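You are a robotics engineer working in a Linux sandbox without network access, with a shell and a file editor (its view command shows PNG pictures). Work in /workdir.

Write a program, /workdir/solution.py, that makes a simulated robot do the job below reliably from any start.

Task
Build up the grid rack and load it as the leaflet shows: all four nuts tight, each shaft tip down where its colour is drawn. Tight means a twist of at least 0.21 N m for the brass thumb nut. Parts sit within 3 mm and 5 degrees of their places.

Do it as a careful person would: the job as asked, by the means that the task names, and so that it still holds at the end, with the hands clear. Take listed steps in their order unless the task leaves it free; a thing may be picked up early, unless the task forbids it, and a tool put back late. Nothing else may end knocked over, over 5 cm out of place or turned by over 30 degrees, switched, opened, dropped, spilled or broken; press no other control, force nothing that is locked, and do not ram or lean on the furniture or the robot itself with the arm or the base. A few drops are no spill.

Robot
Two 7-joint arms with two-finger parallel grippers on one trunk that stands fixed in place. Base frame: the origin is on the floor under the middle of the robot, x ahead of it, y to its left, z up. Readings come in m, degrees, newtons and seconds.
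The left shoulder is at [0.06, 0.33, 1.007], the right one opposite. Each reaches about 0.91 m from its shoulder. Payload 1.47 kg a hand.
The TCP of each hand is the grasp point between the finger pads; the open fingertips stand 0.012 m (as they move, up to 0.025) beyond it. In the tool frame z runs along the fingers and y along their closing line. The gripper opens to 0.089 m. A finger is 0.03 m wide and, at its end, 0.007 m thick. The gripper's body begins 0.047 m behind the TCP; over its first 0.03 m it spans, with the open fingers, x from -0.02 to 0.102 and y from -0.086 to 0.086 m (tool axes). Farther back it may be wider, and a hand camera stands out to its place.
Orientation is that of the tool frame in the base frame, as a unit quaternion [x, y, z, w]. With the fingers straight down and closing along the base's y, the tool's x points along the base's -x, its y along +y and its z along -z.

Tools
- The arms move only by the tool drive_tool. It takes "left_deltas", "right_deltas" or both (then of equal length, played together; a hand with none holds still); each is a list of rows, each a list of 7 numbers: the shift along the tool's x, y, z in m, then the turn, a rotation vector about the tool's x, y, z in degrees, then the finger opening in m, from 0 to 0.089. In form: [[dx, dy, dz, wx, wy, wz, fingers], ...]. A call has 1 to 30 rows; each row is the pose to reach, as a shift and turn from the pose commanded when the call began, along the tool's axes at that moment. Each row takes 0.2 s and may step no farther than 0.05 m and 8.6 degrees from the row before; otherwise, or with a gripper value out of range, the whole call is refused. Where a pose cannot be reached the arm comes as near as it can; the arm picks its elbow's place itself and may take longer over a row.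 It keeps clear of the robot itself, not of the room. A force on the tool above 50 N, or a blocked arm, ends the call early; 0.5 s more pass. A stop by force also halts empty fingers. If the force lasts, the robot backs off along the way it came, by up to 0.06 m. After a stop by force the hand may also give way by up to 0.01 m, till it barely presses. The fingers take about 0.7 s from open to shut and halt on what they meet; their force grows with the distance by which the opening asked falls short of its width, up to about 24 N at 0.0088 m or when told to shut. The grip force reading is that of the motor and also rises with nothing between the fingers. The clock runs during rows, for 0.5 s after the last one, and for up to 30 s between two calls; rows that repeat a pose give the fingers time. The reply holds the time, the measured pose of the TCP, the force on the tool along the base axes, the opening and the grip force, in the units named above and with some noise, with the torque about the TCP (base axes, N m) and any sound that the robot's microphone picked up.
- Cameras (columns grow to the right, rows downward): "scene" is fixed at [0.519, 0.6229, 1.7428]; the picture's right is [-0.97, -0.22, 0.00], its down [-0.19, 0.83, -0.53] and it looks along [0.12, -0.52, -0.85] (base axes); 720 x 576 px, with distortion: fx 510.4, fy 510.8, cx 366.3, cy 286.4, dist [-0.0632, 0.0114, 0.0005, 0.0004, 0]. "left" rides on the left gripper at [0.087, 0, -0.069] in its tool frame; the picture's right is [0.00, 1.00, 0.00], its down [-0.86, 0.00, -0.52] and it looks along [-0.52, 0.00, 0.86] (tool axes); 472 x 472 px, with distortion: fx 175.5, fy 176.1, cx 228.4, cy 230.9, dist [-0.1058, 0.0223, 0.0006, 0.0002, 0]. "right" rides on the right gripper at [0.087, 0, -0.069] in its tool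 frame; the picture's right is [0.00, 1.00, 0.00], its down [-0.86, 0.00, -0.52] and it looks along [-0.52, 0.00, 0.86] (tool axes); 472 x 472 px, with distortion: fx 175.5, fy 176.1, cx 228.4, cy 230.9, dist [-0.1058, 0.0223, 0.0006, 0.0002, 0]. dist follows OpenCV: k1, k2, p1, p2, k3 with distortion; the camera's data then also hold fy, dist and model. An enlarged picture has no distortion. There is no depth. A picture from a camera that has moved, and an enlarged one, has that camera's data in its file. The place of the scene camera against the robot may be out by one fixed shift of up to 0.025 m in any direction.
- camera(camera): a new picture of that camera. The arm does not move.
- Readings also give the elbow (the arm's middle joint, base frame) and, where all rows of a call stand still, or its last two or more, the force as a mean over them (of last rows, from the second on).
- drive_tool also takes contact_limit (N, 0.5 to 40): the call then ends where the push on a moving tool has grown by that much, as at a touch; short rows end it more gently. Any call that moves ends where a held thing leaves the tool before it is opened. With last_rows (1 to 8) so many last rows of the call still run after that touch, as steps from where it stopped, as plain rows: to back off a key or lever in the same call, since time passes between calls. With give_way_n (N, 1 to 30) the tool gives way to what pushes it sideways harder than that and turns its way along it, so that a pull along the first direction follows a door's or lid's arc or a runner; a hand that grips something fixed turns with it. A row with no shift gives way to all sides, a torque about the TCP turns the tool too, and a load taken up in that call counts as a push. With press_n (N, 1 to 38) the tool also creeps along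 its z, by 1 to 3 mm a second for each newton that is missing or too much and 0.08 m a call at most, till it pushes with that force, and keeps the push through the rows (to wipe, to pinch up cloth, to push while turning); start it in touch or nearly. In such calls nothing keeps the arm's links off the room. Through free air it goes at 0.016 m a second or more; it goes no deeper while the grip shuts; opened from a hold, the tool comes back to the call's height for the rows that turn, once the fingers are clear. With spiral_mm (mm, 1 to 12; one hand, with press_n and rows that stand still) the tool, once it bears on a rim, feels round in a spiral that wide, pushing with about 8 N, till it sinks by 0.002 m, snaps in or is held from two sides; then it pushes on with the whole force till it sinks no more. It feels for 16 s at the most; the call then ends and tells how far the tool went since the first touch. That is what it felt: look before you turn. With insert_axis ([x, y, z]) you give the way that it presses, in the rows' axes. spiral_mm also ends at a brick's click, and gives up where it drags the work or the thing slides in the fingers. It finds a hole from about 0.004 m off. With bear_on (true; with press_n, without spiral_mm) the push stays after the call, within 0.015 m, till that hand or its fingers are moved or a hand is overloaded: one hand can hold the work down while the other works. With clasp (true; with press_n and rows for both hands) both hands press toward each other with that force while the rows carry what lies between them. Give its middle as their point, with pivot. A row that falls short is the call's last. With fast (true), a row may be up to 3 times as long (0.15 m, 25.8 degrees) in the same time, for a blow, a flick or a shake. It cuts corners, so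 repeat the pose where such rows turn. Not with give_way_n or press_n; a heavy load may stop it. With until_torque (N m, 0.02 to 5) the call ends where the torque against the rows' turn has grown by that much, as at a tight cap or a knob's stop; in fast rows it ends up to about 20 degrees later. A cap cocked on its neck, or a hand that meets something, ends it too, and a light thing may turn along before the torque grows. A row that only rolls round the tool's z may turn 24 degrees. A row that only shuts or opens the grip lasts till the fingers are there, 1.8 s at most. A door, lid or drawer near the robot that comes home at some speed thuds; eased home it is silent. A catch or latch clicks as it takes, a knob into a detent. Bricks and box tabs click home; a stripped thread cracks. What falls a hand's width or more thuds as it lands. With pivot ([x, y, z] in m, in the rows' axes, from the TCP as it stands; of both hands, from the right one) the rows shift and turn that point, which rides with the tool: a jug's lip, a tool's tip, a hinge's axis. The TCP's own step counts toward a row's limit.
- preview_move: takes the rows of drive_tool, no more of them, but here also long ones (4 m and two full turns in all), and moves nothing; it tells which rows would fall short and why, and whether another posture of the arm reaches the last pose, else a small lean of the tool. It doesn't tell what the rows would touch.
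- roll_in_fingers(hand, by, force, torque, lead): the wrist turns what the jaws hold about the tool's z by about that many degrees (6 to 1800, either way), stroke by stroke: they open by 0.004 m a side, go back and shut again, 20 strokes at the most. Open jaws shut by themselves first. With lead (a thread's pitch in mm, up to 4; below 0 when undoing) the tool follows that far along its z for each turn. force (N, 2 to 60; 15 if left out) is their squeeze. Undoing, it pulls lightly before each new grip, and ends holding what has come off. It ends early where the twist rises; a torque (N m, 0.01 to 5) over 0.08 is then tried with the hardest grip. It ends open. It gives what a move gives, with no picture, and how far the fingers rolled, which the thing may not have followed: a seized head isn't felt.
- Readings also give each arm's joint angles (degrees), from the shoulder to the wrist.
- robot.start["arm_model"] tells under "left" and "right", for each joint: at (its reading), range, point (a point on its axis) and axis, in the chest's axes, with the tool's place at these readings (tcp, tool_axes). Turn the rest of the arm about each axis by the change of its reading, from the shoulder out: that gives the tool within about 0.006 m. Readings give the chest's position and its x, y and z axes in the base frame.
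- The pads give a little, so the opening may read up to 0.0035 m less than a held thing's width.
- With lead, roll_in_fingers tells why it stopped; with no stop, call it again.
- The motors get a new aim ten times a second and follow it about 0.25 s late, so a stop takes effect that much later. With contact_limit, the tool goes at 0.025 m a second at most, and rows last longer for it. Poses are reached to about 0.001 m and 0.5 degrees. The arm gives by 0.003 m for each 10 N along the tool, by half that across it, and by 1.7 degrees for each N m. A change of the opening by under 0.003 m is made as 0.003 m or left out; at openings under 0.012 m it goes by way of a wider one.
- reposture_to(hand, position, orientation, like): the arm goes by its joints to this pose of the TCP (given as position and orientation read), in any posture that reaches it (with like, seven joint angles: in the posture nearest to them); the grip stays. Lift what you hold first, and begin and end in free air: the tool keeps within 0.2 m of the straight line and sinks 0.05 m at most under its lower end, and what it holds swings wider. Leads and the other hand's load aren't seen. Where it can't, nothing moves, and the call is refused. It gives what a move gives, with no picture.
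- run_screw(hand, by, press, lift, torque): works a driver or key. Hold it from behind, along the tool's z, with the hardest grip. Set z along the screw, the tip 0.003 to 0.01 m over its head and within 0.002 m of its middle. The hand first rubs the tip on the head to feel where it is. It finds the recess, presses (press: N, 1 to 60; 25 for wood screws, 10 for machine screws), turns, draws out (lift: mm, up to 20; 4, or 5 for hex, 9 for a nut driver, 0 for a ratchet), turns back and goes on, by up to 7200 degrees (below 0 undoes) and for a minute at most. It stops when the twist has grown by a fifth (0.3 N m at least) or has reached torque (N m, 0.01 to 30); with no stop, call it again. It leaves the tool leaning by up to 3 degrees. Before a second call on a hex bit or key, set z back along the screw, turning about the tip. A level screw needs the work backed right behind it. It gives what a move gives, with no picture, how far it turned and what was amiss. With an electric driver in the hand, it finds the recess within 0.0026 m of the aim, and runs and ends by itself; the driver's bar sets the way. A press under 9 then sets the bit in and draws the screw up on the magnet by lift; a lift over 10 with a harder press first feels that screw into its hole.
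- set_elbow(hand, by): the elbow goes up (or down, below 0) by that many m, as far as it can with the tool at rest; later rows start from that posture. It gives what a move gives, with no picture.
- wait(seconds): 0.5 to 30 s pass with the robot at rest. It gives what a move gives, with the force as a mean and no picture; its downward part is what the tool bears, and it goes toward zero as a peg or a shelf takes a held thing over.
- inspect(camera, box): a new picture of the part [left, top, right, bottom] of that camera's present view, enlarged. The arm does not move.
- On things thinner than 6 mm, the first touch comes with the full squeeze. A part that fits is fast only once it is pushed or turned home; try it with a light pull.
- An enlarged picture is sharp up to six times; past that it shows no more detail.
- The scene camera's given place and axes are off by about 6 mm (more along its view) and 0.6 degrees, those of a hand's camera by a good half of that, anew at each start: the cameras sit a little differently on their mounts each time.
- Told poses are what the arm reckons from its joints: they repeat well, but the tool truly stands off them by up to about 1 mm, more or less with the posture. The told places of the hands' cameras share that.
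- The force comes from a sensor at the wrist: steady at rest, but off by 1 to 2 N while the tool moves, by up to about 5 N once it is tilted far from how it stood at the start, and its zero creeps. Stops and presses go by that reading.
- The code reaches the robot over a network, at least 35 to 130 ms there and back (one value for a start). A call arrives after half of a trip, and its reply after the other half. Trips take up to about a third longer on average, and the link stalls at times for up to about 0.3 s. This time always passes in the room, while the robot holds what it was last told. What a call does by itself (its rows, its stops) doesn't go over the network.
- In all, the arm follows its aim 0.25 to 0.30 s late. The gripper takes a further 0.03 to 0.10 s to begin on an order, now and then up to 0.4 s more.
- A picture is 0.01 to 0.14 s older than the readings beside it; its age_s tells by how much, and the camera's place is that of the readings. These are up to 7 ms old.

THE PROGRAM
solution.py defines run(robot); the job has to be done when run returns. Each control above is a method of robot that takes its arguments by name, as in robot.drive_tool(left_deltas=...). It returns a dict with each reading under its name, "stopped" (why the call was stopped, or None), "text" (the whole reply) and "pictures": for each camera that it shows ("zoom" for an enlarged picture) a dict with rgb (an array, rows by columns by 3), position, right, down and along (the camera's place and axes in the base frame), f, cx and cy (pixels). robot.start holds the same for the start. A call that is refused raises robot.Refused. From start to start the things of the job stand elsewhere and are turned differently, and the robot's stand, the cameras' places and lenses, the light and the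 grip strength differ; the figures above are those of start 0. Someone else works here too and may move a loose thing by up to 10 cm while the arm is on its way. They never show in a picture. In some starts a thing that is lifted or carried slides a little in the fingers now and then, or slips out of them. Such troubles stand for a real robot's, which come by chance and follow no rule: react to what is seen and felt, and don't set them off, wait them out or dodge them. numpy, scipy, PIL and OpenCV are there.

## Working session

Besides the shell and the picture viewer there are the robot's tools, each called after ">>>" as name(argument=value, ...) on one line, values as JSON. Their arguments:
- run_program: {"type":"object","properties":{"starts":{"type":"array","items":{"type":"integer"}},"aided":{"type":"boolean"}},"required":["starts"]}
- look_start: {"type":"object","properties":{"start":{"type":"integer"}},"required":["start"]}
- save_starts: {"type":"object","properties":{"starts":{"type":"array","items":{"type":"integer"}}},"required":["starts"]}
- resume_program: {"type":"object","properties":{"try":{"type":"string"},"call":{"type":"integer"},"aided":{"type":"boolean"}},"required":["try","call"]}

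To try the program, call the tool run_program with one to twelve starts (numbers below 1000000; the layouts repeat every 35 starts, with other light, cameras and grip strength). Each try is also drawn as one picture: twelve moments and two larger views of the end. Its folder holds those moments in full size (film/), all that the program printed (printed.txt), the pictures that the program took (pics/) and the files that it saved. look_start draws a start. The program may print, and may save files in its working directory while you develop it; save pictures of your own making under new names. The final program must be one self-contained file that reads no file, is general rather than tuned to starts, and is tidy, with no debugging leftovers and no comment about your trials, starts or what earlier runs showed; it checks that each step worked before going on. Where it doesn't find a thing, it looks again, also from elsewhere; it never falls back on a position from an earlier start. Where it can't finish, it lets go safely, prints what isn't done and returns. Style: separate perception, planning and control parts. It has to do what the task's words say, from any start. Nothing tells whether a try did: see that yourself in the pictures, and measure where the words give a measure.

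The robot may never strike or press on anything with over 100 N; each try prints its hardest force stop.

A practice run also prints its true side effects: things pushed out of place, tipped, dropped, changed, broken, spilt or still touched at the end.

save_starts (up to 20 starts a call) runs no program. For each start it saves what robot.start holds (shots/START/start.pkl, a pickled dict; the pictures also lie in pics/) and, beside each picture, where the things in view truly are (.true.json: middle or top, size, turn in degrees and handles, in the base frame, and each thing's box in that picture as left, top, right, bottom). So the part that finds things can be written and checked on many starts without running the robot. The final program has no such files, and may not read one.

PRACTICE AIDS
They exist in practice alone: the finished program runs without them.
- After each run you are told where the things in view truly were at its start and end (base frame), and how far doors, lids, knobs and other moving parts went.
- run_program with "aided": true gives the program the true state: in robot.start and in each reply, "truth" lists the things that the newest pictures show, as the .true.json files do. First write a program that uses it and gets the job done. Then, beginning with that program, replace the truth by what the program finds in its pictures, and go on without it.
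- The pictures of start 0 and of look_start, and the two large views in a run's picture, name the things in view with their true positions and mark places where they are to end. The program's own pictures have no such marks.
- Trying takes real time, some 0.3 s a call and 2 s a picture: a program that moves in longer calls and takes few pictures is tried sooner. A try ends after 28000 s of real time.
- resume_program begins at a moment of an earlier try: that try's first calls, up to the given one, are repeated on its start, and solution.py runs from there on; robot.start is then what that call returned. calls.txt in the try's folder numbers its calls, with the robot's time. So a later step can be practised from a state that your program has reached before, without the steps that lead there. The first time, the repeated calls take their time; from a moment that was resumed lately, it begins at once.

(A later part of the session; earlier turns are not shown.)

```bash
cd /workdir; cat src/d_control.py; cat dev/dbg.py dev/y.py dev/y1.py
```

```text
# ---------------------------------------------------------------------------
# Control
# ---------------------------------------------------------------------------
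NO_LOAD = np.zeros((0, 4))


class Dropped(Failure):
    """The held thing has left the fingers."""


class Link:
    """The robot together with its newest readings."""

    def __init__(self, robot):
        self.robot = robot
        self.readings = dict(robot.start)

    def call(self, control, **arguments):
        try:
            reply = getattr(self.robot, control)(**arguments)
        except self.robot.Refused as refusal:
            raise Failure(f"{control} was refused: {refusal}") from refusal
        self.readings.update(reply)
        return reply


class Hand:
    """One arm with its gripper."""

    def __init__(self, link, side):
        self.link, self.side = link, side
        self.model = ArmModel(link.robot.start, side)
        self.aim, self.grip = self.pose, FULL_OPENING
        self.load = NO_LOAD

    def reading(self, name):
        return np.array(self.link.readings[f"{self.side}_{name}"], float)

    @property
    def pose(self):
        return Pose(self.reading("position"), Rotation.from_quat(self.reading("orientation")).as_matrix())

    @property
    def joints(self):
        return self.reading("joint angles")

    @property
    def opening(self):
        return float(self.reading("opening"))

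    def spheres(self, opening=None):
        opening = self.opening if opening is None else opening
        return np.vstack([finger_spheres(opening), hand_spheres(opening), self.load])

    def rest(self, seconds=0.5):
        """Stands still and gives the mean force on the tool."""
        self.link.call("wait", seconds=seconds)
        return self.reading("mean force")

    def drive(self, steps, **options):
        """Plays (pose, opening) steps, 30 a call. Gives the reason of an early end, or None."""
        for first in range(0, len(steps), 30):
            poses, openings = zip(*steps[first:first + 30])
            rows = []
            for pose, opening in zip(poses, openings):
                local = compose(inverse(self.aim), pose)
                rows.append([*local.p.tolist(), *Rotation.from_matrix(local.R).as_rotvec(degrees=True).tolist(), opening])
            stopped = self.link.call("drive_tool", **{f"{self.side}_deltas": rows}, **options)["stopped"]
            self.grip = openings[-1]
            self.aim = nearest_on([self.aim, *poses], self.pose) if stopped else poses[-1]
            if stopped and "left the tool" in stopped:
                self.aim, self.load = self.pose, NO_LOAD
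                raise Dropped("the held part left the fingers")
            if stopped:
                return stopped
        return None

    def move(self, *poses, step=0.035, angle=7.0, opening=None, **options):
        """Goes through the poses in straight lines."""
        opening = self.grip if opening is None else opening
        return self.drive([(pose, opening) for pose in along([self.aim, *poses], step, angle)], **options)

    def float_to(self, *poses, **options):
        """A move that ends in free air, where the measured pose is the one to count on from."""
        stopped = self.move(*poses, **options)
        self.aim = self.pose
        return stopped

    def glide(self, *poses, **options):
        """A move through free air, which has to arrive."""
        stopped = self.float_to(*poses, **options)
        if stopped or np.linalg.norm(self.pose.p - poses[-1].p) > 0.006:
            raise Failure(f"the {self.side} hand did not get where it was sent ({stopped or 'out of reach'})")

    def settle(self, pose, within=0.0004, tries=3):
        """Goes to a pose and takes out what is left of the miss."""
        for _ in range(tries):
            if np.linalg.norm(self.pose.p - pose.p) < within and angle_between(self.pose.R, pose.R) < 0.3:
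                break
            self.float_to(pose, step=0.02)

    def fingers(self, opening):
        self.drive([(self.aim, opening)])

    def lower(self, distance, limit=5.0, step=0.002, start=None):
        """Goes straight down till it touches; gives the distance that was left."""
        goal = shifted(start or self.aim, -UP * distance)
        self.move(goal, step=step, contact_limit=limit)
        return max(0.0, self.pose.p[2] - goal.p[2])

    def take(self, width):
        """Shuts the fingers, which have to meet a part of this width."""
        self.fingers(0.0)
        if not width - 0.005 < self.opening < width + 0.003:
            raise Failure("the fingers missed the part")

    def release(self, opening):
        self.fingers(opening)
        self.load = NO_LOAD

    def feel_in(self, above, shifts, depth, slack, limit):
        """Lowers the load from a pose, with one shift after another, till it goes in; gives that pose."""
        for shift in shifts:
            start = shifted(above, shift)
            self.settle(start, within=0.0006, tries=2)
            if self.lower(depth, limit, start=start) < slack:
                return start
            self.float_to(start, step=0.005)
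        raise Failure("the part did not go in")

    def reposture(self, pose, joints, boxes):
        """Swings the arm by its joints into a posture; False if that way is not free."""
        swing = np.linspace(self.joints, joints, 20)
        if clearance(*self.model.all_spheres(swing, self.spheres()), boxes).min() < 0.02:
            return False
        try:
            self.link.call("reposture_to", hand=self.side, position=pose.p.tolist(),
                           orientation=Rotation.from_matrix(pose.R).as_quat().tolist(), like=joints.tolist())
        except Failure:
            return False
        self.aim = self.pose
        return True

    def travel(self, way, bench, opening=None):
        """Goes round all obstacles to the first pose of a way, in a posture that suits the whole way."""
        model, boxes = self.model, bench.boxes()
        spheres = self.spheres(max(self.opening, opening or 0.0))
        route = clear_route(model, self.pose, way[0], spheres, boxes, bench.table)
        strain = model.strain(self.joints[None], route + way[1:], boxes)[0]
        if strain > 4 and not len(self.load):
            gate = lifted(model, way[0], bench.table + 0.34)
            joints, eased = model.best_posture([gate, *way], boxes, self.joints)
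            if eased < strain - 2:
                self.float_to(lifted(model, self.pose, gate.p[2]), opening=opening)
                if not self.reposture(gate, joints, boxes):
                    self.float_to(gate)
                    self.reposture(gate, joints, boxes)
                route = clear_route(model, self.pose, way[0], spheres, boxes, bench.table)
        pace = {"step": 0.025, "angle": 5.0} if len(self.load) else {}
        self.glide(*route[1:], opening=opening, **pace)


class Eye:
    """A camera, on a hand or fixed in the room."""

    def __init__(self, link, name, hands):
        self.link, self.name, self.hands = link, name, hands
        self.mount = np.zeros(6)
        self.first = link.robot.start["pictures"][name]
        self.place = compose(inverse(self.carrier()), View(self.first, self.mount, None).told)

    def carrier(self):
        return self.hands[self.name].pose if self.name in self.hands else upright([0, 0, 0], 0)

    def blockers(self):
        """Spheres of both arms, but for those of this camera's own housing."""
        parts = [hand.model.link_spheres(hand.joints[None]) for hand in self.hands.values()]
        spheres = [np.column_stack([centres[0], radii]) for centres, radii in parts]
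        for hand in self.hands.values():
            own = np.vstack([finger_spheres(hand.opening), hand_spheres(hand.opening)])
            spheres.append(np.column_stack([placed(hand.pose, own), own[:, 3]]))
        spheres = np.vstack(spheres)
        lens = compose(self.carrier(), self.place).p
        return spheres[np.linalg.norm(spheres[:, :3] - lens, axis=1) > spheres[:, 3] + 0.005]

    def view(self):
        picture = self.link.call("camera", camera=self.name)["pictures"][self.name]
        return View(picture, self.mount, self.blockers())

    def zoom(self, centre, radius):
        """An enlarged picture of a ball of this radius."""
        whole = View(self.first, self.mount, None)
        whole.pose = nudged(compose(self.carrier(), self.place), self.mount)
        outline = ring(radius, count=12)[:, :3] @ whole.pose.R.T + centre
        pixels = np.clip(whole.project(outline), 0, whole.size)
        side = np.clip(np.ptp(pixels, axis=0).max(), whole.size.min() / 8, whole.size.min())
        corner = np.clip((pixels.min(0) + pixels.max(0) - side) / 2, 0, whole.size - side)
        box = [int(value) for value in (*corner, *(corner + side))]
        picture = self.link.call("inspect", camera=self.name, box=box)["pictures"]["zoom"]
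        return View(picture, self.mount, self.blockers())


import time, pickle
from PIL import Image
np.set_printoptions(precision=4, suppress=True, linewidth=200)
LOGF=open('log.txt','w')
def dbg(*a): print(*a,file=LOGF,flush=True)
class Log:
    STD=('time_s','left_position','left_orientation','left_ft_','left_opening','left_grasp','left_joint ','left_elbow','right_position','right_orientation','right_ft_','right_opening','right_grasp','right_joint ','right_elbow','chest ','left joints allow','right joints allow','left_mean','right_mean')
    def __init__(s,r): s.r=r; s.start=r.start; s.Refused=r.Refused; s.n=0; s.f=LOGF
    def __getattr__(s,k):
        f=getattr(s.r,k)
        def g(**kw):
            s.n+=1
            r=f(**kw); x=[l.replace('the force on the tool changed by as much as was asked; the commanded pose now lies on the row\'s line, as far along as the tool got','CONTACT') for l in r['text'].split('\n') if not l.startswith(s.STD)]
            if k in('inspect','camera'): s.f.write('#%d %s %s\n'%(s.n,k,kw)); return r
            o={a:(len(b) if a.endswith('deltas') else b) for a,b in kw.items() if a not in('position','orientation','like')}
            sd='left' if ('left_deltas' in kw or kw.get('hand')=='left') else 'right' if k!='wait' else getattr(s,'sd','left'); s.sd=sd
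            if 'time_s' in r: s.f.write('#%d t%.0f %s %s p%s q%s F%s T%s w%s g%s %s\n'%(s.n,r['time_s'],k,o,r[sd+'_position'],[round(a) for a in r[sd+'_joint angles']],r[sd+'_ft_force'],r[sd+'_ft_torque'],r[sd+'_opening'],r[sd+'_grasp_force'],' | '.join(x))); s.f.flush()
            return r
        return g
def show(h,tag=''):
    dbg(tag,h.side[0],'t',h.link.readings['time_s'],'p',h.pose.p,'q',h.joints.round().astype(int),'F',h.reading('ft_force'),'T',h.reading('ft_torque'),'w',h.opening)
def shot(link,cam,name,box=None):
    p=link.robot.inspect(camera=cam,box=[int(b) for b in box])['pictures']['zoom'] if box is not None else link.robot.camera(camera=cam)['pictures'][cam]
    Image.fromarray(p['rgb']).save(name+'.png'); pickle.dump(p,open(name+'.pkl','wb')); return p
def tru(link,name,cam='scene'):
    return [t for t in link.robot.camera(camera=cam)['truth'] if name in t['name']]
def enter(h,path,boxes):
    q,c=h.model.best_posture(path,boxes,h.joints); dbg('  enter',h.side,None if q is None else q.round(),round(c,1))
    try: h.reposture(path[0],q)
    except Failure as e:
        dbg('   refused',e); h.move(path[0]); show(h,'cart')
        try: h.reposture(path[0],q)
        except Failure as e: dbg('   refused again',e)
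import traceback
SKIP=()
def fmt(x):
    if isinstance(x,Pose): return 'P(%s %s)'%((x.p*1e3).round(1).tolist(),Rotation.from_matrix(x.R).as_rotvec(degrees=True).round(1).tolist())
    if isinstance(x,np.ndarray): return str((x*1e3).round(1).tolist()) if x.size<=3 else 'arr'
    if isinstance(x,(list,tuple)): return '['+' '.join(fmt(y) for y in x[:6])+']'
    if isinstance(x,(float,np.floating)): return '%.4g'%x
    if isinstance(x,(str,int,type(None))): return str(x)
    return type(x).__name__
DEPTH=[0]; META={}
def spy(owner,name,top=False,args=True):
    g=globals(); f=g[name] if owner is None else getattr(owner,name)
    def w(*a,**k):
        if top: dbg('==',name,fmt(a[1:]))
        DEPTH[0]+=owner is None
        try: r=f(*a,**k)
        except Failure as e:
            if top: dbg('!!',name,e); print('!',name,JOB.link.robot.n,str(e)[:60])
            raise
        finally: DEPTH[0]-=owner is None
        if DEPTH[0]==0 and not top: dbg('>>',name,fmt([x for x in a if isinstance(x,Pose) or (isinstance(x,np.ndarray) and x.size==3)]) if args else '','->',fmt(r).replace(', ',','))
        return r
    if owner is None: g[name]=w
    else: setattr(owner,name,w)
def eyed(name):
    f=getattr(Eye,name)
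    def w(s,*a):
        v=f(s,*a); n=s.link.robot.n
        META[n]=dict(v.__dict__,rgb=cv2.imencode('.png',v.rgb.astype(np.uint8))[1],told=tuple(v.told),pose=tuple(v.pose),tool=tuple(s.carrier()))
        with open('views.pkl','ab') as o: pickle.dump((n,META.pop(n)),o)
        T=s.link.readings.get('truth') or []
        if a and a[1]<.21:
            for t in T:
                if np.linalg.norm(np.array(t['centre'])[:2]-a[0][:2])<.025: dbg('   T',t['name'][-9:],t['centre'],'yaw',t['yaw'],'tilt',t['tilt'],t['foot_top_z'])
        return v
    setattr(Eye,name,w)
def tweak(): pass
def run(robot):
    global JOB
    for n in 'locate find_plate find_spacers find_nuts find_shafts calibrate turning_axes plate_lean leaflet_frame fit'.split(): spy(None,n,args=n in('locate',))
    for n in 'survey free_nuts drag_nut fit_spacer fit_plate start_nut tighten load_shaft'.split(): spy(Job,n,True)
    for n in 'held_plate nut_height'.split(): spy(Job,n,args=False)
    eyed('zoom'); eyed('view')
    for n in SKIP: setattr(Job,n,lambda *a:None)
    tweak()
    JOB=Job(Log(robot))
    try: JOB.work(); print('all done')
    except Failure as e: print('Not done:',e)
    except Exception: print(traceback.format_exc()[-600:])
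import traceback
SKIP=()
def fmt(x):
    if isinstance(x,Pose): return 'P(%s %s)'%((x.p*1e3).round(1).tolist(),Rotation.from_matrix(x.R).as_rotvec(degrees=True).round(1).tolist())
    if isinstance(x,np.ndarray): return str((x*1e3).round(1).tolist()) if x.size<=3 else 'arr'
    if isinstance(x,(list,tuple)): return '['+' '.join(fmt(y) for y in x[:6])+']'
    if isinstance(x,(float,np.floating)): return '%.4g'%x
    if isinstance(x,(str,int,type(None))): return str(x)
    return type(x).__name__
DEPTH=[0]; META={}
def spy(owner,name,top=False,args=True):
    g=globals(); f=g[name] if owner is None else getattr(owner,name)
    def w(*a,**k):
        if top: dbg('==',name,fmt(a[1:]))
        DEPTH[0]+=owner is None
        try: r=f(*a,**k)
        except Failure as e:
            if top: dbg('!!',name,e); print('!',name,JOB.link.robot.n,str(e)[:60])
            raise
        finally: DEPTH[0]-=owner is None
        if DEPTH[0]==0 and not top: dbg('>>',name,fmt([x for x in a if isinstance(x,Pose) or (isinstance(x,np.ndarray) and x.size==3)]) if args else '','->',fmt(r).replace(', ',','))
        return r
    if owner is None: g[name]=w
    else: setattr(owner,name,w)
def eyed(name):
    f=getattr(Eye,name)
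    def w(s,*a):
        v=f(s,*a); n=s.link.robot.n
        META[n]=dict(v.__dict__,rgb=cv2.imencode('.png',v.rgb.astype(np.uint8))[1],told=tuple(v.told),pose=tuple(v.pose),tool=tuple(s.carrier()))
        with open('views.pkl','ab') as o: pickle.dump((n,META.pop(n)),o)
        T=s.link.readings.get('truth') or []
        if a and a[1]<.21:
            for t in T:
                if np.linalg.norm(np.array(t['centre'])[:2]-a[0][:2])<.025: dbg('   T',t['name'][-9:],t['centre'],'yaw',t['yaw'],'tilt',t['tilt'],t['foot_top_z'])
        return v
    setattr(Eye,name,w)
def tweak(): pass
def run(robot):
    global JOB
    for n in 'locate find_plate find_spacers find_nuts find_shafts calibrate turning_axes plate_lean leaflet_frame fit'.split(): spy(None,n,args=n in('locate',))
    for n in 'survey free_nuts drag_nut fit_spacer fit_plate start_nut tighten load_shaft'.split(): spy(Job,n,True)
    for n in 'held_plate nut_height'.split(): spy(Job,n,args=False)
    eyed('zoom'); eyed('view')
    for n in SKIP: setattr(Job,n,lambda *a:None)
    tweak()
    JOB=Job(Log(robot))
    try: JOB.work(); print('all done')
    except Failure as e: print('Not done:',e)
    except Exception: print(traceback.format_exc()[-600:])

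def tweak():
    t=Job.tighten; seen=[]
    def tighten(s,c):
        if not seen or seen[0]==c: seen.append(c); t(s,c)
    Job.tighten=tighten
    a=Job.attempt
    def attempt(s,step,*args):
        try: return a(s,step,*args)
        except Failure as e:
            if any(len(h.load) for h in s.hands.values()) or step==s.fit_plate: raise
            print('skip',str(e)[:40])
            if step==s.start_nut: return args[0][0]
    Job.attempt=attempt
```

```bash
cd /workdir; sed -n 1,330p src/e_job.py
```

```text
# ---------------------------------------------------------------------------
# The job
# ---------------------------------------------------------------------------
WORK_AREA = np.array([0.72, 0.0, 0.78])
CALIBRATION_VIEWS = [(0, 31, 10), (45, 60, 25), (60, 30, 15), (0, 15, 5), (-60, 30, 15), (-45, 60, 25)]
HANDOVER = np.array([0.62, -0.08, 1.12])
SPACER_TILT = 51.6
SPACER_GRIP_DEPTH = 0.014
SHAFT_BALANCE = 0.073
HEAD_GRIP_DEPTH = 0.008
HEAD_TILT = 50.0
HEAD_OPENING = 0.058


class Cell:
    """The robot at its bench: looking round, and keeping track of the things."""

    def __init__(self, robot):
        self.link = Link(robot)
        self.hands = {side: Hand(self.link, side) for side in SIDES}
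        self.models = [hand.model for hand in self.hands.values()]
        self.eyes = {name: Eye(self.link, name, self.hands) for name in (*SIDES, "scene")}
        self.bench = Bench(upright(WORK_AREA, 0.0))
        self.bench.things["unseen"] = [slab(self.bench.rack, (0.3, 0.7), -TABLE_DEPTH, 0.17)]
        self.racks = {}
        self.colours = None
        self.spacers, self.nuts, self.shafts, self.plate = [], [], [], None

    def park(self, side):
        hand, aside = self.hands[side], 1 if side == "left" else -1
        rest = tool_at(hand.model.shoulder + [0.32, aside * 0.14, 0.11], aside * 20, 15)
        if np.linalg.norm(hand.pose.p - rest.p) > 0.02:
            hand.travel([rest], self.bench)

    def use(self, side):
        """The hand of one side, with the other out of its way and the rack as this arm measures it."""
        self.park(SIDES[1 - SIDES.index(side)])
        self.bench.rack = self.racks.get(side, self.bench.rack)
        return self.hands[side]

    def look(self, side, target, radius, swing=0.0, tilt=20.0, slant=10.0, distance=0.4):
        hand = self.use(side)
        pose = viewpoint(target, hand.model.bearing(target) + swing, tilt, distance, slant)
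        hand.travel([lifted(hand.model, pose, 0.0)], self.bench, FULL_OPENING)
        return self.eyes[side].zoom(target, radius)

    def side_of(self, point):
        return "left" if point[1] > self.bench.rack.p[1] - 0.03 else "right"

    def survey(self):
        self.spot_rack()
        for side in reversed(SIDES):
            self.calibrate(side)
            self.scan(side)
            if self.colours is None:
                self.read_leaflet(side)
        if self.colours is None:
            raise Failure("the leaflet could not be read")
        del self.bench.things["unseen"]

    def spot_rack(self):
        """Finds the rack roughly: with the scene camera, past the parked arms, then with the hands' cameras."""
        def views():
            yield self.eyes["scene"].view()
            for side in SIDES:
                self.park(side)
            yield self.eyes["scene"].view()
            for side in SIDES:
                yield self.look(side, WORK_AREA, 0.4, distance=0.45)

        for view in views():
            rack = find_rack(view, WORK_AREA, (0.25, 0.45), 0.12, np.arange(-44, 45, 4))
            if rack is not None:
                self.bench.rack = rack
                self.bench.things["unseen"] = [slab(rack, (0.25, 0.55), -TABLE_DEPTH, 0.13)]
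                return
        raise Failure("the rack was not found")

    def calibrate(self, side):
        """Measures the rack, and how the hand's camera sits, from all round."""
        rack, views = None, []
        for swing, tilt, slant in CALIBRATION_VIEWS:
            views.append(self.look(side, self.bench.rack.p, 0.17, swing, tilt, slant, 0.35))
            rack = rack or find_rack(views[-1], self.bench.rack.p, (0.05, 0.05), 0.04,
                                     heading(self.bench.rack.R[:, 0]) + np.arange(-8, 9, 4))
            self.bench.rack = rack or self.bench.rack
        mount, rack, quality = calibrate(views, self.bench.rack)
        if quality < 0.4:
            raise Failure(f"the {side} camera did not make out the rack")
        self.eyes[side].mount, self.racks[side], self.bench.rack = mount, rack, rack

    def read_leaflet(self, side):
        """Reads the colours from the leaflet's view from above, and notes where its board stands."""
        eye = self.eyes[side]
        self.look(side, at(self.bench.rack, 0.25, -0.1), 0.2, tilt=55, slant=40, distance=0.45)
        for y, x in itertools.product((-0.15, -0.35, 0.05, 0.25, 0.45), (0.25, 0.12)):
            view = eye.zoom(at(self.bench.rack, x, y, 0.02), 0.17)
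            found = find_map(view)
            if found:
                view = eye.zoom(view.at_height(found[1], self.bench.table + MAP_HEIGHT).mean(0), 0.07)
                again = find_map(view)
                if again and again[0] == found[0]:
                    self.colours = again[0]
                    board = leaflet_frame(view, again[1], self.bench.table)
                    self.bench.things["leaflet"] = [slab(board, LEAFLET_HALF, -0.01, 0.004)]
                    return

    def scan(self, side, shift=(0.0, 0.0)):
        """Looks over the rack and over one side of it for the loose parts."""
        aside = 1 if side == "left" else -1
        for y in (0.0, 0.32 * aside):
            middle = at(self.bench.rack, shift[0] - 0.02, shift[1] + y, -0.03)
            view = self.look(side, middle, 0.27)
            table = self.bench.table
            self.nuts = apart(find_nuts(view, table) + self.nuts, NUT_RADIUS)
            if y and side == "left":
                tops = np.append(middle[:2], table + SPACER_STAND_HEIGHT + SPACER_LENGTH)
                self.spacers = apart(find_spacers(view, tops, (0.27, 0.27)) + self.spacers, SPACER_RADIUS)
                self.plate = self.plate or find_plate(view, middle, (0.15, 0.15), [table + PLATE_STAND_HEIGHT + PLATE_THICKNESS])
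            if y and side == "right":
                self.shafts = find_shafts(view, self.bench.rack.p[2])
        self.note()

    def note(self, but=None):
        """Enters the loose parts as obstacles, but for the one that is to be taken."""
        things, table = self.bench.things, self.bench.table

        def posts(tops, radius):
            return [post(np.append(top.p[:2], table), radius, top.p[2] - table) for top in tops if top is not but]

        things["nuts"] = posts(self.nuts, NUT_RADIUS)
        things["spacers"] = posts(self.spacers, SPACER_RADIUS)
        things["plate"] = [slab(self.plate, PLATE_HALF, table - self.plate.p[2], 0.0)] if self.plate else []
        things["shafts"] = [slab(shaft.pose, (0.023, 0.023), -SHAFT_LENGTH, 0.0) for shaft in self.shafts if shaft is not but]
        things.setdefault("pegs", posts([shifted(top, -UP * 0.07) for top in self.spacers], 0.008) or None)
        if things["pegs"] is None:
            del things["pegs"]

    def stud_top(self, side, corner):
        """A stud's top as the hand's camera sees it from where it is."""
        guess = self.bench.stud(corner)
        top = locate(self.eyes[side].zoom(guess, 0.015), STUD_OUTLINE, guess, 0.004)
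        return guess if top is None else top


class Job(Cell):
    """The leaflet's steps."""

    def fit_spacer(self, corner):
        hand, eye, bench = self.use("left"), self.eyes["left"], self.bench
        if not self.spacers:
            self.scan("left")
        if not self.spacers:
            raise Failure("no spacer was found")
        spacer = min(self.spacers, key=lambda top: top.p[1])
        stud = bench.stud(corner)
        yaw = hand.model.bearing(stud)
        inside = np.array([0, 0, -SPACER_GRIP_DEPTH])
        grip = tool_at(spacer.p + inside, hand.model.bearing(spacer.p) / 2, SPACER_TILT)
        over = tool_at(stud + inside + UP * (SPACER_LENGTH + 0.005), yaw, SPACER_TILT)
        beside = shifted(over, UP * 0.015 - level(yaw) * 0.04)
        hand.travel([shifted(grip, UP * 0.05), grip, shifted(grip, UP * 0.16), beside, over,
                     shifted(over, -UP * 0.13)], bench, 0.045)
        top = locate(eye.zoom(spacer.p, 0.03), SPACER_OUTLINE, spacer.p, 0.01, 0.003)
        self.spacers = [other for other in self.spacers if other is not spacer]
        self.note()
        if top is None:
            raise Failure("the spacer was not where it had been")
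        grip = Pose(top + inside, grip.R)
        hand.settle(shifted(grip, UP * 0.045), within=0.001, tries=1)
        if hand.lower(0.045, step=0.005, start=shifted(grip, UP * 0.045)) > 0.003:
            raise Failure("something is in the way of the spacer")
        hand.take(2 * SPACER_RADIUS)
        held = compose(inverse(hand.pose), upright(top, 0.0))
        hand.load = rod(held, SPACER_RADIUS, SPACER_LENGTH)
        hand.glide(shifted(grip, UP * 0.05), step=0.008)
        hand.travel([beside], bench)
        stud = self.stud_top("left", corner)
        held = self.held_spacer(held)
        over = standing(over, held, stud + UP * (SPACER_LENGTH + 0.005))
        over = hand.feel_in(over, search_pattern(yaw, 0.002, 1, 0.013), 0.014, 0.004, 4.0)
        seat = shifted(over, -UP * (STUD_HEIGHT + 0.004))
        for limit in (7.0, 12.0, 16.0):
            hand.move(seat, step=0.005, contact_limit=limit)
            if hand.pose.p[2] < seat.p[2] + 0.01:
                break
        hand.release(0.045)
        hand.glide(shifted(hand.pose, UP * 0.06))
        seated = bench.stud(corner, SPACER_LENGTH)
        top = locate(eye.zoom(seated, 0.025), SPACER_OUTLINE[:36], seated, 0.004)
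        if top is None:
            raise Failure("the spacer is not on its stud")
        bench.things.setdefault("built", []).append(post(bench.stud(corner, 0), SPACER_RADIUS, SPACER_LENGTH))

    def held_spacer(self, held):
        """Where the spacer sits in the hand: its top, and its lean from the far end of its bore."""
        tool = self.hands["left"].pose
        guess = compose(tool, held)
        view = self.eyes["left"].zoom(guess.p, 0.02)
        top = locate(view, SPACER_OUTLINE, guess.p, 0.008, 0.008)
        if top is None:
            raise Failure("the spacer is not seen in the hand")
        end = locate(view, BORE_OUTLINE, top - guess.R[:, 2] * SPACER_LENGTH, 0.008)
        axis = guess.R[:, 2]
        return compose(inverse(tool), Pose(top, Rotation.align_vectors([axis], [UP])[0].as_matrix()))

    def fit_plate(self):
        hand, eye, bench = self.use("left"), self.eyes["left"], self.bench
        if self.plate is None:
            self.scan("left")
        if self.plate is None:
            raise Failure("the grid plate was not found")
        plate = find_plate(self.look("left", self.plate.p, 0.2, distance=0.3), self.plate.p, (0.12, 0.12), [self.plate.p[2]])
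        self.plate = None
        if plate is None:
            raise Failure("the grid plate was not where it had been")
        plate = upright(plate.p, wrapped(heading(plate.R[:, 0]), 180))
        depth = min(0.024, plate.p[2] - bench.table - 0.002)
        lean, pitch = plate_lean(hand.model, bench.rack, depth)
        hold = plate_hold(lean, depth)
        aim = Pose(at(bench.rack, 0, 0, STUD_HEIGHT + 0.008 + pitch * 0.0013), bench.rack.R @ rotation([0, 1, 0], -pitch))
        beside = shifted(aim, at(bench.rack, -0.02, 0.05, 0.022) - bench.rack.p)
        grip = compose(plate, hold)
        hand.travel([withdrawn(grip, 0.05, 0), grip, shifted(grip, UP * 0.17), compose(beside, hold), compose(aim, hold)],
                    bench, PLATE_OPENING)
        plate, quality = fit([eye.view()], sharp(PLATE_OUTLINE), plate, (0.008, 0.008, 0, 0, 0, 3), 0.005)
        if quality < 0.3:
            raise Failure("the grid plate has been moved")
        grip = compose(plate, hold)
        hand.settle(withdrawn(grip, 0.035, 0), within=0.001, tries=1)
        hand.move(grip, step=0.004, contact_limit=5.0)
        if np.linalg.norm(hand.pose.p - grip.p) > 0.005:
            raise Failure("the fingers did not get into the grid plate's holes")
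        hand.take(PLATE_WIDTH)
        self.note()
        held = compose(inverse(hand.pose), plate)
        hand.load = sheet(held)
        hand.glide(shifted(grip, UP * 0.04), step=0.01)
        held = self.held_plate(held)
        hand.travel([compose(beside, inverse(held))], bench)
        seen = [self.stud_top("left", corner) - bench.stud(corner) for corner in CORNERS if corner[1] < 0]
        aim = shifted(aim, np.mean(seen, axis=0))
        held = self.held_plate(held)
        hand.glide(compose(aim, inverse(held)), step=0.015)
        held = self.held_plate(held)
        over = hand.feel_in(compose(aim, inverse(held)), search_pattern(0.0, 0.0015, 2, 0.0), 0.013 + pitch * 0.0026, 0.003, 4.0)
        seat = Pose(np.append(compose(over, held).p[:2], bench.rack.p[2] + DECK_HEIGHT - 0.002), bench.rack.R)
        hand.move(compose(seat, inverse(held)), step=0.002, angle=1.0, contact_limit=8.0)
        hand.release(PLATE_OPENING)
        hand.glide(lifted(hand.model, withdrawn(hand.pose, 0.05, 0), 0.0), step=0.015)
        bench.things["built"].append(slab(bench.rack, PLATE_HALF, SPACER_LENGTH, DECK_HEIGHT))
        deck = shifted(bench.rack, UP * DECK_HEIGHT)
        view = self.look("left", deck.p, 0.17, tilt=31, slant=5, distance=0.27)
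        found, quality = fit([view], sharp(PLATE_OUTLINE), deck, (0.01, 0.01, 0.025, 8, 8, 4), 0.006)
        if quality < 0.35 or np.linalg.norm(found.p - deck.p) > 0.005 or angle_between(found.R, deck.R) > 2.5:
            raise Failure("the grid plate does not lie on the spacers")
        self.deck = upright(np.append(found.p[:2], deck.p[2]), heading(found.R[:, 0]))

    def held_plate(self, held):
        """Where the grid plate sits in the hand."""
        tool, view = self.hands["left"].pose, self.eyes["left"].view()
        plate, quality = fit([view], sharp(PLATE_OUTLINE), compose(tool, held), (0.012, 0.012, 0.012, 12, 12, 8), 0.008)
        if quality < 0.3:
            raise Failure("the grid plate is not seen in the hand")
        return compose(inverse(tool), plate)

    def take_nut(self, nut, later=lambda grip: []):
        """Picks a nut up; gives the hand and the nut's place in it. later gives the poses that are to follow."""
        self.note(but=nut)
        grips = sorted((grip for model in self.models for grip in nut_grips(model, nut.p, self.bench)[:6]
                        if grip.space > LEAST_SPACE), key=lambda grip: -grip.merit)
        for grip in grips:
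            hand = self.hands[grip.side]
            way = [grip.approach, grip.pose, grip.approach, lifted(hand.model, grip.approach, self.bench.table + 0.2), *later(grip)]
            if hand.model.best_posture(way, self.bench.boxes(), hand.joints)[1] < np.inf:
                break
        else:
            raise Failure("there is no room to take a nut")
        self.use(grip.side).travel(way, self.bench, NUT_OPENING)
        seen = self.nut_near(grip.side, nut)
        self.nuts = [other for other in self.nuts if other is not nut]
        shift = seen.p - nut.p
        hand.settle(shifted(grip.approach, shift), within=0.001, tries=1)
        hand.move(shifted(grip.pose, shift), step=0.004, contact_limit=4.0)
        try:
            if np.linalg.norm(hand.pose.p - grip.pose.p - shift) > 0.004:
                raise Failure("the fingers did not get down beside the nut")
            hand.take(2 * NUT_RADIUS)
        except Failure:
            hand.move(shifted(grip.approach, shift), step=0.01, opening=NUT_OPENING)
            raise
        held = compose(inverse(hand.pose), seen)
        hand.load = rod(held, NUT_RADIUS, NUT_HEIGHT)
        hand.glide(shifted(grip.pose, shift + UP * 0.004), shifted(grip.approach, shift), step=0.012)
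        return hand, held

    def nut_near(self, side, nut):
        """A close look at a nut, which has to lie where it was seen before."""
        seen = [top for top in find_nuts(self.eyes[side].zoom(nut.p, 0.035), self.bench.table)
                if np.linalg.norm(top.p - nut.p) < 0.007]
        if not seen:
            others = [other for other in self.nuts if other is not nut]
            view = self.look(side, nut.p, 0.15, distance=0.33)
            self.nuts = apart(find_nuts(view, self.bench.table) + others, NUT_RADIUS)
            raise Failure("the nut was not where it had been")
        return seen[0]

    def drag_nut(self, nut):
        """Hooks a fingertip into a nut's bore and draws it to where there is more room."""
        self.note(but=nut)
        drags = nut_drags(self.models, nut.p, self.bench)
        if not drags:
            raise Failure("there is no room to move a nut")
        drag = drags[0]
        hand = self.use(drag.side)
        self.look(drag.side, nut.p, 0.05, slant=15, distance=0.3)
        seen = self.nut_near(drag.side, nut)
        hand.fingers(0.0)
        over = shifted(drag.pose, seen.p - nut.p + UP * 0.012)
        hand.travel([shifted(over, UP * 0.02), drag.pose, shifted(drag.pose, drag.shift)], self.bench)
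        hand.settle(over)
        hand.lower(0.016, 3.0, 0.001, start=over)
        hand.move(shifted(hand.pose, drag.shift), step=0.003, contact_limit=12.0)
        hand.move(shifted(hand.pose, UP * 0.03), step=0.01)
        self.nuts = [other for other in self.nuts if other is not nut]
        view = self.look(drag.side, nut.p + drag.shift, 0.12, slant=15, distance=0.33)
        self.nuts = apart(find_nuts(view, self.bench.table) + self.nuts, NUT_RADIUS)

    def free_nuts(self):
        """Brings the nuts that the finished rack would shut in to where they can be taken."""
```

```bash
cd /workdir; sed -n 331,570p src/e_job.py; cat dev/tk.py
```

```text
        bench = self.bench
        for _ in range(12):
            shut_in = None
            for nut in self.nuts:
                self.note(but=nut)
                built = copy.copy(bench)
                built.things = {**bench.things, "plate": [], "spacers": [], "built": [slab(bench.rack, PLATE_HALF, 0, DECK_HEIGHT)]}
                if nut_space(self.models, nut.p, built) < 0.004 and nut.p[0] > bench.rack.p[0]:
                    shut_in = nut
                    break
            if shut_in is None:
                break
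            if nut_space(self.models, shut_in.p, bench) < 0.004:
                self.drag_nut(shut_in)
                continue
            spots = np.array([at(bench.rack, -0.145, y, NUT_HEIGHT - TABLE_DEPTH) for y in np.linspace(-0.14, 0.14, 15)])
            spot = spots[np.argmax(clearance(spots[:, None], np.zeros(1), bench.boxes(["table", "rack", "studs"])))]
            hand, held = self.take_nut(shut_in)
            down = standing(turned(hand.pose, spot, UP, hand.model.bearing(spot) - heading(hand.pose.R[:, 0])), held, spot)
            hand.travel([shifted(down, UP * 0.03), down], bench)
            hand.lower(0.031, 3.0)
            hand.release(NUT_OPENING)
            hand.glide(shifted(down, UP * 0.05))
            self.nuts.append(upright(spot, 0.0))
        self.note()

    def start_nut(self, corners):
        """Sets a nut on one of these studs; gives its corner."""
        bench = self.bench
        for side in SIDES:
            if not self.nuts:
                self.scan(side)
        if not self.nuts:
            raise Failure("no nut was found")
        spaces = []
        for nut in self.nuts:
            self.note(but=nut)
            spaces.append(nut_space(self.models, nut.p, bench))
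        nut = self.nuts[np.argmax(spaces)]
        if max(spaces) < LEAST_SPACE:
            self.drag_nut(nut)
            raise Failure("the nut had to be moved first")

        def corner_for(side):
            return max(corners, key=lambda corner: corner[1] * (1 if side == "left" else -1) + corner[0] / 10)

        def over_stud(side, tool, held):
            stud = bench.stud(corner_for(side))
            tool = turned(tool, stud, UP, self.hands[side].model.bearing(stud) - heading(tool.R[:, 0]))
            return standing(tool, held, stud + UP * (NUT_HEIGHT + 0.004))

        def later(grip):
            over = over_stud(grip.side, grip.pose, compose(inverse(grip.pose), nut))
            return [shifted(over, UP * 0.015), shifted(over, -UP * 0.012)]

        hand, held = self.take_nut(nut, later)
        corner, eye = corner_for(hand.side), self.eyes[hand.side]
        over = over_stud(hand.side, hand.pose, held)
        yaw = heading(over.R[:, 0])
        hand.travel([shifted(over, UP * 0.02 - level(yaw) * 0.03), over], bench)
        stud = self.stud_top(hand.side, corner)
        guess = compose(hand.pose, held)
        top = locate(eye.zoom(guess.p, 0.025), NUT_OUTLINE, guess.p, 0.008, 0.004)
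        if top is None:
            raise Failure("the nut is not seen in the hand")
        held = compose(inverse(hand.pose), Pose(top, guess.R))
        over = standing(over, held, stud + UP * (NUT_HEIGHT + 0.004))
        hand.feel_in(over, search_pattern(yaw, 0.0012, 2, 0.0), 0.012, 0.004, 3.0)
        hand.release(NUT_OPENING)
        hand.glide(shifted(hand.pose, UP * 0.03), step=0.015)
        if self.nut_height(hand.side, corner) is None:
            raise Failure("the nut is not on its stud")
        bench.things["built"].append(post(bench.stud(corner, DECK_HEIGHT), NUT_RADIUS, NUT_HEIGHT))
        return corner

    def nut_height(self, side, corner):
        """How high the nut on a stud stands over the grid plate; None if there is none."""
        guess = self.bench.stud(corner, DECK_HEIGHT + NUT_HEIGHT + 0.004)
        view = self.eyes[side].zoom(guess, 0.025)
        top = locate(view, NUT_OUTLINE[:36], guess, 0.004, 0.012)
        if top is None or view.share_of("brass", placed(upright(top, 0.0), ring(0.0095))) < 0.5:
            return None
        return top[2] - guess[2] + 0.004

    def tighten(self, corner):
        side = "left" if corner[1] > 0 else "right"
        hand, bench = self.use(side), self.bench
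        axes = turning_axes(hand.model, bench.stud(corner), bench)
        if axes is None:
            raise Failure("a nut is out of reach")
        yaw, tilt, half = axes
        foot = bench.stud(corner, DECK_HEIGHT + NUT_PAD_HEIGHT)

        def pose(swing):
            return tool_at(foot, yaw + swing, tilt, nut_pads(tilt))

        hand.travel([shifted(pose(0), UP * 0.03), *(pose(swing) for swing in np.linspace(-half, half, 7))], bench, NUT_OPENING)
        foot = np.append(self.stud_top(side, corner)[:2], foot[2])
        hand.settle(shifted(pose(0), UP * 0.03), within=0.001, tries=1)
        if hand.lower(0.03, 4.0, 0.004, start=shifted(pose(0), UP * 0.03)) > 0.002:
            raise Failure("the fingers did not get down beside the nut")

        def sweep(start, end, opening):
            return [(pose(swing), opening) for swing in np.linspace(start, end, int(abs(end - start) / 8) + 2)[1:]]

        now, hits, total = 0.0, 0, 0.0
        while hits < 3:
            if total > 9 * 360:
                raise Failure("the nut does not get tight")
            hand.drive([(hand.aim, NUT_OPENING), *sweep(now, half, NUT_OPENING), (pose(half), 0.0)])
            twist = float(np.clip(0.0095 * hand.reading("grasp_force"), 0.22, 0.3))
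            stopped = hand.drive(sweep(half, -half, 0.0), until_torque=twist)
            now = wrapped(heading(hand.aim.R[:, 0]) - yaw)
            total += half - now
            hits = hits + 1 if stopped and (not hits or half - now < 45) else 0
        hand.drive([(hand.aim, NUT_OPENING), *sweep(now, 0.0, NUT_OPENING)])
        hand.glide(shifted(pose(0), UP * 0.03))
        height = self.nut_height(side, corner)
        if height is None or height > 0.004:
            raise Failure("the nut is not down on the grid plate")

    def load_shaft(self, cell, colour):
        bench, left, right = self.bench, self.hands["left"], self.hands["right"]
        taker = tool_at(HANDOVER - UP * HEAD_GRIP_DEPTH, -40, HEAD_TILT)
        giver = tool_at(HANDOVER - UP * SHAFT_BALANCE, 85, 90)
        if not any(shaft.colour == colour for shaft in self.shafts):
            self.scan("right")
        stock = [shaft for shaft in self.shafts if shaft.colour == colour]
        if not stock:
            raise Failure(f"no {colour} shaft was found")
        shaft = max(stock, key=lambda shaft: shaft.pose.p[1])
        seat = at(self.deck, *cell, HEAD_LENGTH)
        seated = tool_at(seat - UP * HEAD_GRIP_DEPTH, left.model.bearing(seat), HEAD_TILT)
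        over = shifted(seated, UP * (SHAFT_LENGTH - HEAD_LENGTH + 0.012))
        left.travel([withdrawn(taker, 0.13, 0.0), shifted(taker, UP * 0.04), taker, over, seated], bench, HEAD_OPENING)

        def grip_on(pose):
            for tilt in range(0, 31, 3):
                grip = tool_at(at(pose, 0, 0, -SHAFT_BALANCE), heading(pose.R[:, 2]), tilt)
                if right.model.spare_reach(shifted(grip, UP * 0.1)) > 0.015:
                    break
            return withdrawn(grip, -0.002, 0), turned(giver, giver.p, giver.R[:, 1], tilt)

        bench.rack = self.racks["right"]
        grip, given = grip_on(shaft.pose)
        right.travel([shifted(grip, UP * 0.07), grip, shifted(grip, UP * 0.12), given, withdrawn(given, 0.15, 0)], bench, 0.048)
        head = at(shaft.pose, 0, 0, -0.03)
        seen = [other for other in find_shafts(self.eyes["right"].zoom(head, 0.08), shaft.pose.p[2])
                if other.colour == colour and np.linalg.norm(at(other.pose, 0, 0, -0.03) - head) < 0.02]
        self.shafts = [other for other in self.shafts if other is not shaft]
        self.note()
        if not seen:
            raise Failure("the shaft was not where it had been")
        grip, given = grip_on(seen[0].pose)
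        right.glide(shifted(grip, UP * 0.05))
        if right.lower(0.05, step=0.005, start=shifted(grip, UP * 0.05)) > 0.004:
            raise Failure("the fingers did not get down beside the shaft")
        right.take(2 * BODY_RADIUS)
        held = compose(inverse(right.pose), seen[0].pose)
        right.load = rod(held, HEAD_RADIUS, SHAFT_LENGTH)
        right.glide(shifted(grip, UP * 0.1), step=0.015)
        right.travel([standing(given, held, HANDOVER)], bench)

        bench.rack = self.racks["left"]
        left.glide(shifted(taker, UP * 0.04))
        cap = self.cap_near(HANDOVER, colour, 0.02)
        left.glide(Pose(cap + UP * 0.025, taker.R))
        left.move(Pose(cap - UP * HEAD_GRIP_DEPTH, taker.R), step=0.005, contact_limit=5.0)
        cap = self.cap_near(cap, colour, 0.008)
        left.settle(Pose(cap - UP * HEAD_GRIP_DEPTH, taker.R), within=0.001, tries=1)
        left.take(2 * HEAD_RADIUS)
        right.release(0.06)
        held = compose(inverse(left.pose), upright(cap, 0.0))
        left.load = rod(held, HEAD_RADIUS, SHAFT_LENGTH)
        right.glide(withdrawn(right.pose, 0.15, 0))

        left.travel([over], bench)
        cap = self.cap_near(compose(left.pose, held).p, colour, 0.008)
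        held = Pose(compose(inverse(left.pose), upright(cap, 0.0)).p, held.R)
        yaw = heading(over.R[:, 0])
        over = standing(over, held, seat + UP * (SHAFT_LENGTH - HEAD_LENGTH + 0.012))
        entry = left.feel_in(over, search_pattern(yaw, 0.012, 0, 0.03), 0.027, 0.005, 4.0)
        sway = level(yaw) * (CELL_RADIUS - SHAFT_TIP[2])
        middle = shifted(over, -UP * 0.027)
        left.move(shifted(middle, sway), shifted(middle, -sway), middle, step=0.008)
        left.settle(middle, within=0.0006, tries=1)
        seated = standing(over, held, seat)
        left.move(shifted(seated, UP * 0.032), step=0.005, contact_limit=5.0)
        left.feel_in(shifted(seated, UP * 0.032), search_pattern(yaw, 0.002, 1, 0.0), 0.033, 0.004, 5.0)
        left.release(HEAD_OPENING)
        left.glide(shifted(left.pose, UP * 0.045), step=0.015)
        bench.things["built"].append(post(seat - UP * HEAD_LENGTH, HEAD_RADIUS, HEAD_LENGTH))
        cap = self.cap_near(seat, colour, 0.008)
        if np.linalg.norm(cap - seat) > 0.004:
            raise Failure("the shaft is not seated")

    def cap_near(self, guess, colour, within):
        """The middle of an upright shaft's cap, seen by the left hand's camera."""
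        cap = locate(self.eyes["left"].zoom(guess, HEAD_RADIUS + within + 0.005).only(colour), CAP_OUTLINE, guess, within, within)
        if cap is None:
            raise Failure("the shaft's cap is not seen")
        return cap

    def attempt(self, step, *arguments):
        for left in range(3, -1, -1):
            try:
                return step(*arguments)
            except Failure:
                if not left or any(len(hand.load) for hand in self.hands.values()):
                    raise

    def work(self):
        self.survey()
        self.attempt(self.free_nuts)
        for corner in CORNERS:
            self.attempt(self.fit_spacer, corner)
        self.attempt(self.fit_plate)
        for side in SIDES:
            if len(self.nuts) < len(CORNERS):
                self.scan(side)
        bare = list(CORNERS)
        while bare:
            corner = self.attempt(self.start_nut, bare)
            bare.remove(corner)
            self.attempt(self.tighten, corner)
        self.note()
        for k in (2, 1, 0, 5, 4, 3):
            self.attempt(self.load_shaft, CELLS[k], self.colours[k])
        for side in SIDES:
            self.park(side)


def run(robot):
    try:
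        Job(robot).work()
    except Failure as failure:
        print(f"Not done: {failure}")
import pickle,time,json,os,glob
from PIL import Image
exec(''.join(open(f).read() for f in sorted(glob.glob('/workdir/src/[a-c]_*.py'))))
np.set_printoptions(precision=4, suppress=True, linewidth=160)
st=pickle.load(open('/workdir/shots/0/start.pkl','rb'))
A={s:ArmModel(st,s) for s in SIDES}
table=[slab(upright([1,0,0.74],0),(2,2),-0.1,0)]
NOB=np.zeros((0,4))
def shot_truth(n):
    seen={}
    for f in glob.glob(f'/workdir/shots/{n}/pics/*true*'):
        T=json.load(open(f)); T=T if isinstance(T,list) else T['things']
        for t in T: seen[(t['name'],tuple(t['centre']))]=t
    return list(seen.values())
def true_rack(n):
    p=[t for t in shot_truth(n%35) if 'plate' in t['name']][0]['centre']; return upright([p[0]-.01,p[1]-.33,.78],0)
def load(f,mount=None):
    d=pickle.load(open(f if f.endswith('pkl') else f+'.pkl','rb')); v=View.__new__(View); v.__dict__.update(d); v.rgb=v.rgb.astype(np.float32); v.told=Pose(*v.told); v.pose=Pose(*v.pose)
    if mount is not None: v.pose=nudged(v.told,mount)
    return v
S20=[0,1,4,5,8,9,12,15,18,19]
def v20(n,name):
    d=f'/workdir/runs/020_start{n}/'
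    def ld(k,m=None):
        v=load(d+k,m); v.centre=v.centre-.5; return v
    side=name.split('_')[0]; f=d+side+'_cal2.pkl'
    if name=='scene': return ld(name)
    if not os.path.exists(f): pickle.dump(calibrate([ld(f'{side}_c{k}') for k in range(6)],true_rack(n))[0],open(f,'wb'))
    return ld(name,pickle.load(open(f,'rb')))
def truth20(n,w): return [t for t in pickle.load(open(f'/workdir/runs/020_start{n}/truth.pkl','rb')) if w in t['name']]
def draw(v,pts,name,k=2):
    im=cv2.resize(v.rgb.astype(np.uint8),None,fx=k,fy=k,interpolation=cv2.INTER_CUBIC)
    for p in v.project(pts): cv2.circle(im,tuple(int(round(x)) for x in np.clip((p+.5)*k-.5,-99,9999)),1,(0,255,0),-1)
    Image.fromarray(im).save('/workdir/pics/'+name+'.png')
def views(run):
    out={}
    with open(f'/workdir/runs/{run}/views.pkl','rb') as f:
        while True:
            try: n,d=pickle.load(f)
            except EOFError: return out
            out[n]=d
def mkview(d):
    v=View.__new__(View); v.__dict__.update(d); v.rgb=cv2.imdecode(d['rgb'],1).astype(np.float32); v.told=Pose(*v.told); v.pose=Pose(*v.pose); v.tool=Pose(*v.tool); return v
def rect(v,c,half,step,name,grid=.02):
    im,pts=v.from_above(np.array(c,float),half,step); im=np.clip(np.nan_to_num(im)**.75*4.2,0,255).astype(np.uint8)[::-1,::-1].copy(); pts=pts[::-1,::-1]
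    for ax,vals in((0,pts[:,0,0]),(1,pts[0,:,1])):
        for g in np.arange(np.ceil(vals.min()/grid)*grid,vals.max(),grid):
            k=int(np.abs(vals-g).argmin())
            if ax==0: im[k,::6]=(255,255,0); cv2.putText(im,'%d'%round(g*1e3),(0,k),0,.35,(255,255,0))
            else: im[::6,k]=(255,255,0); cv2.putText(im,'%d'%round(g*1e3),(k,10),0,.35,(255,255,0))
    Image.fromarray(im).save('/workdir/pics/'+name+'.png')
```

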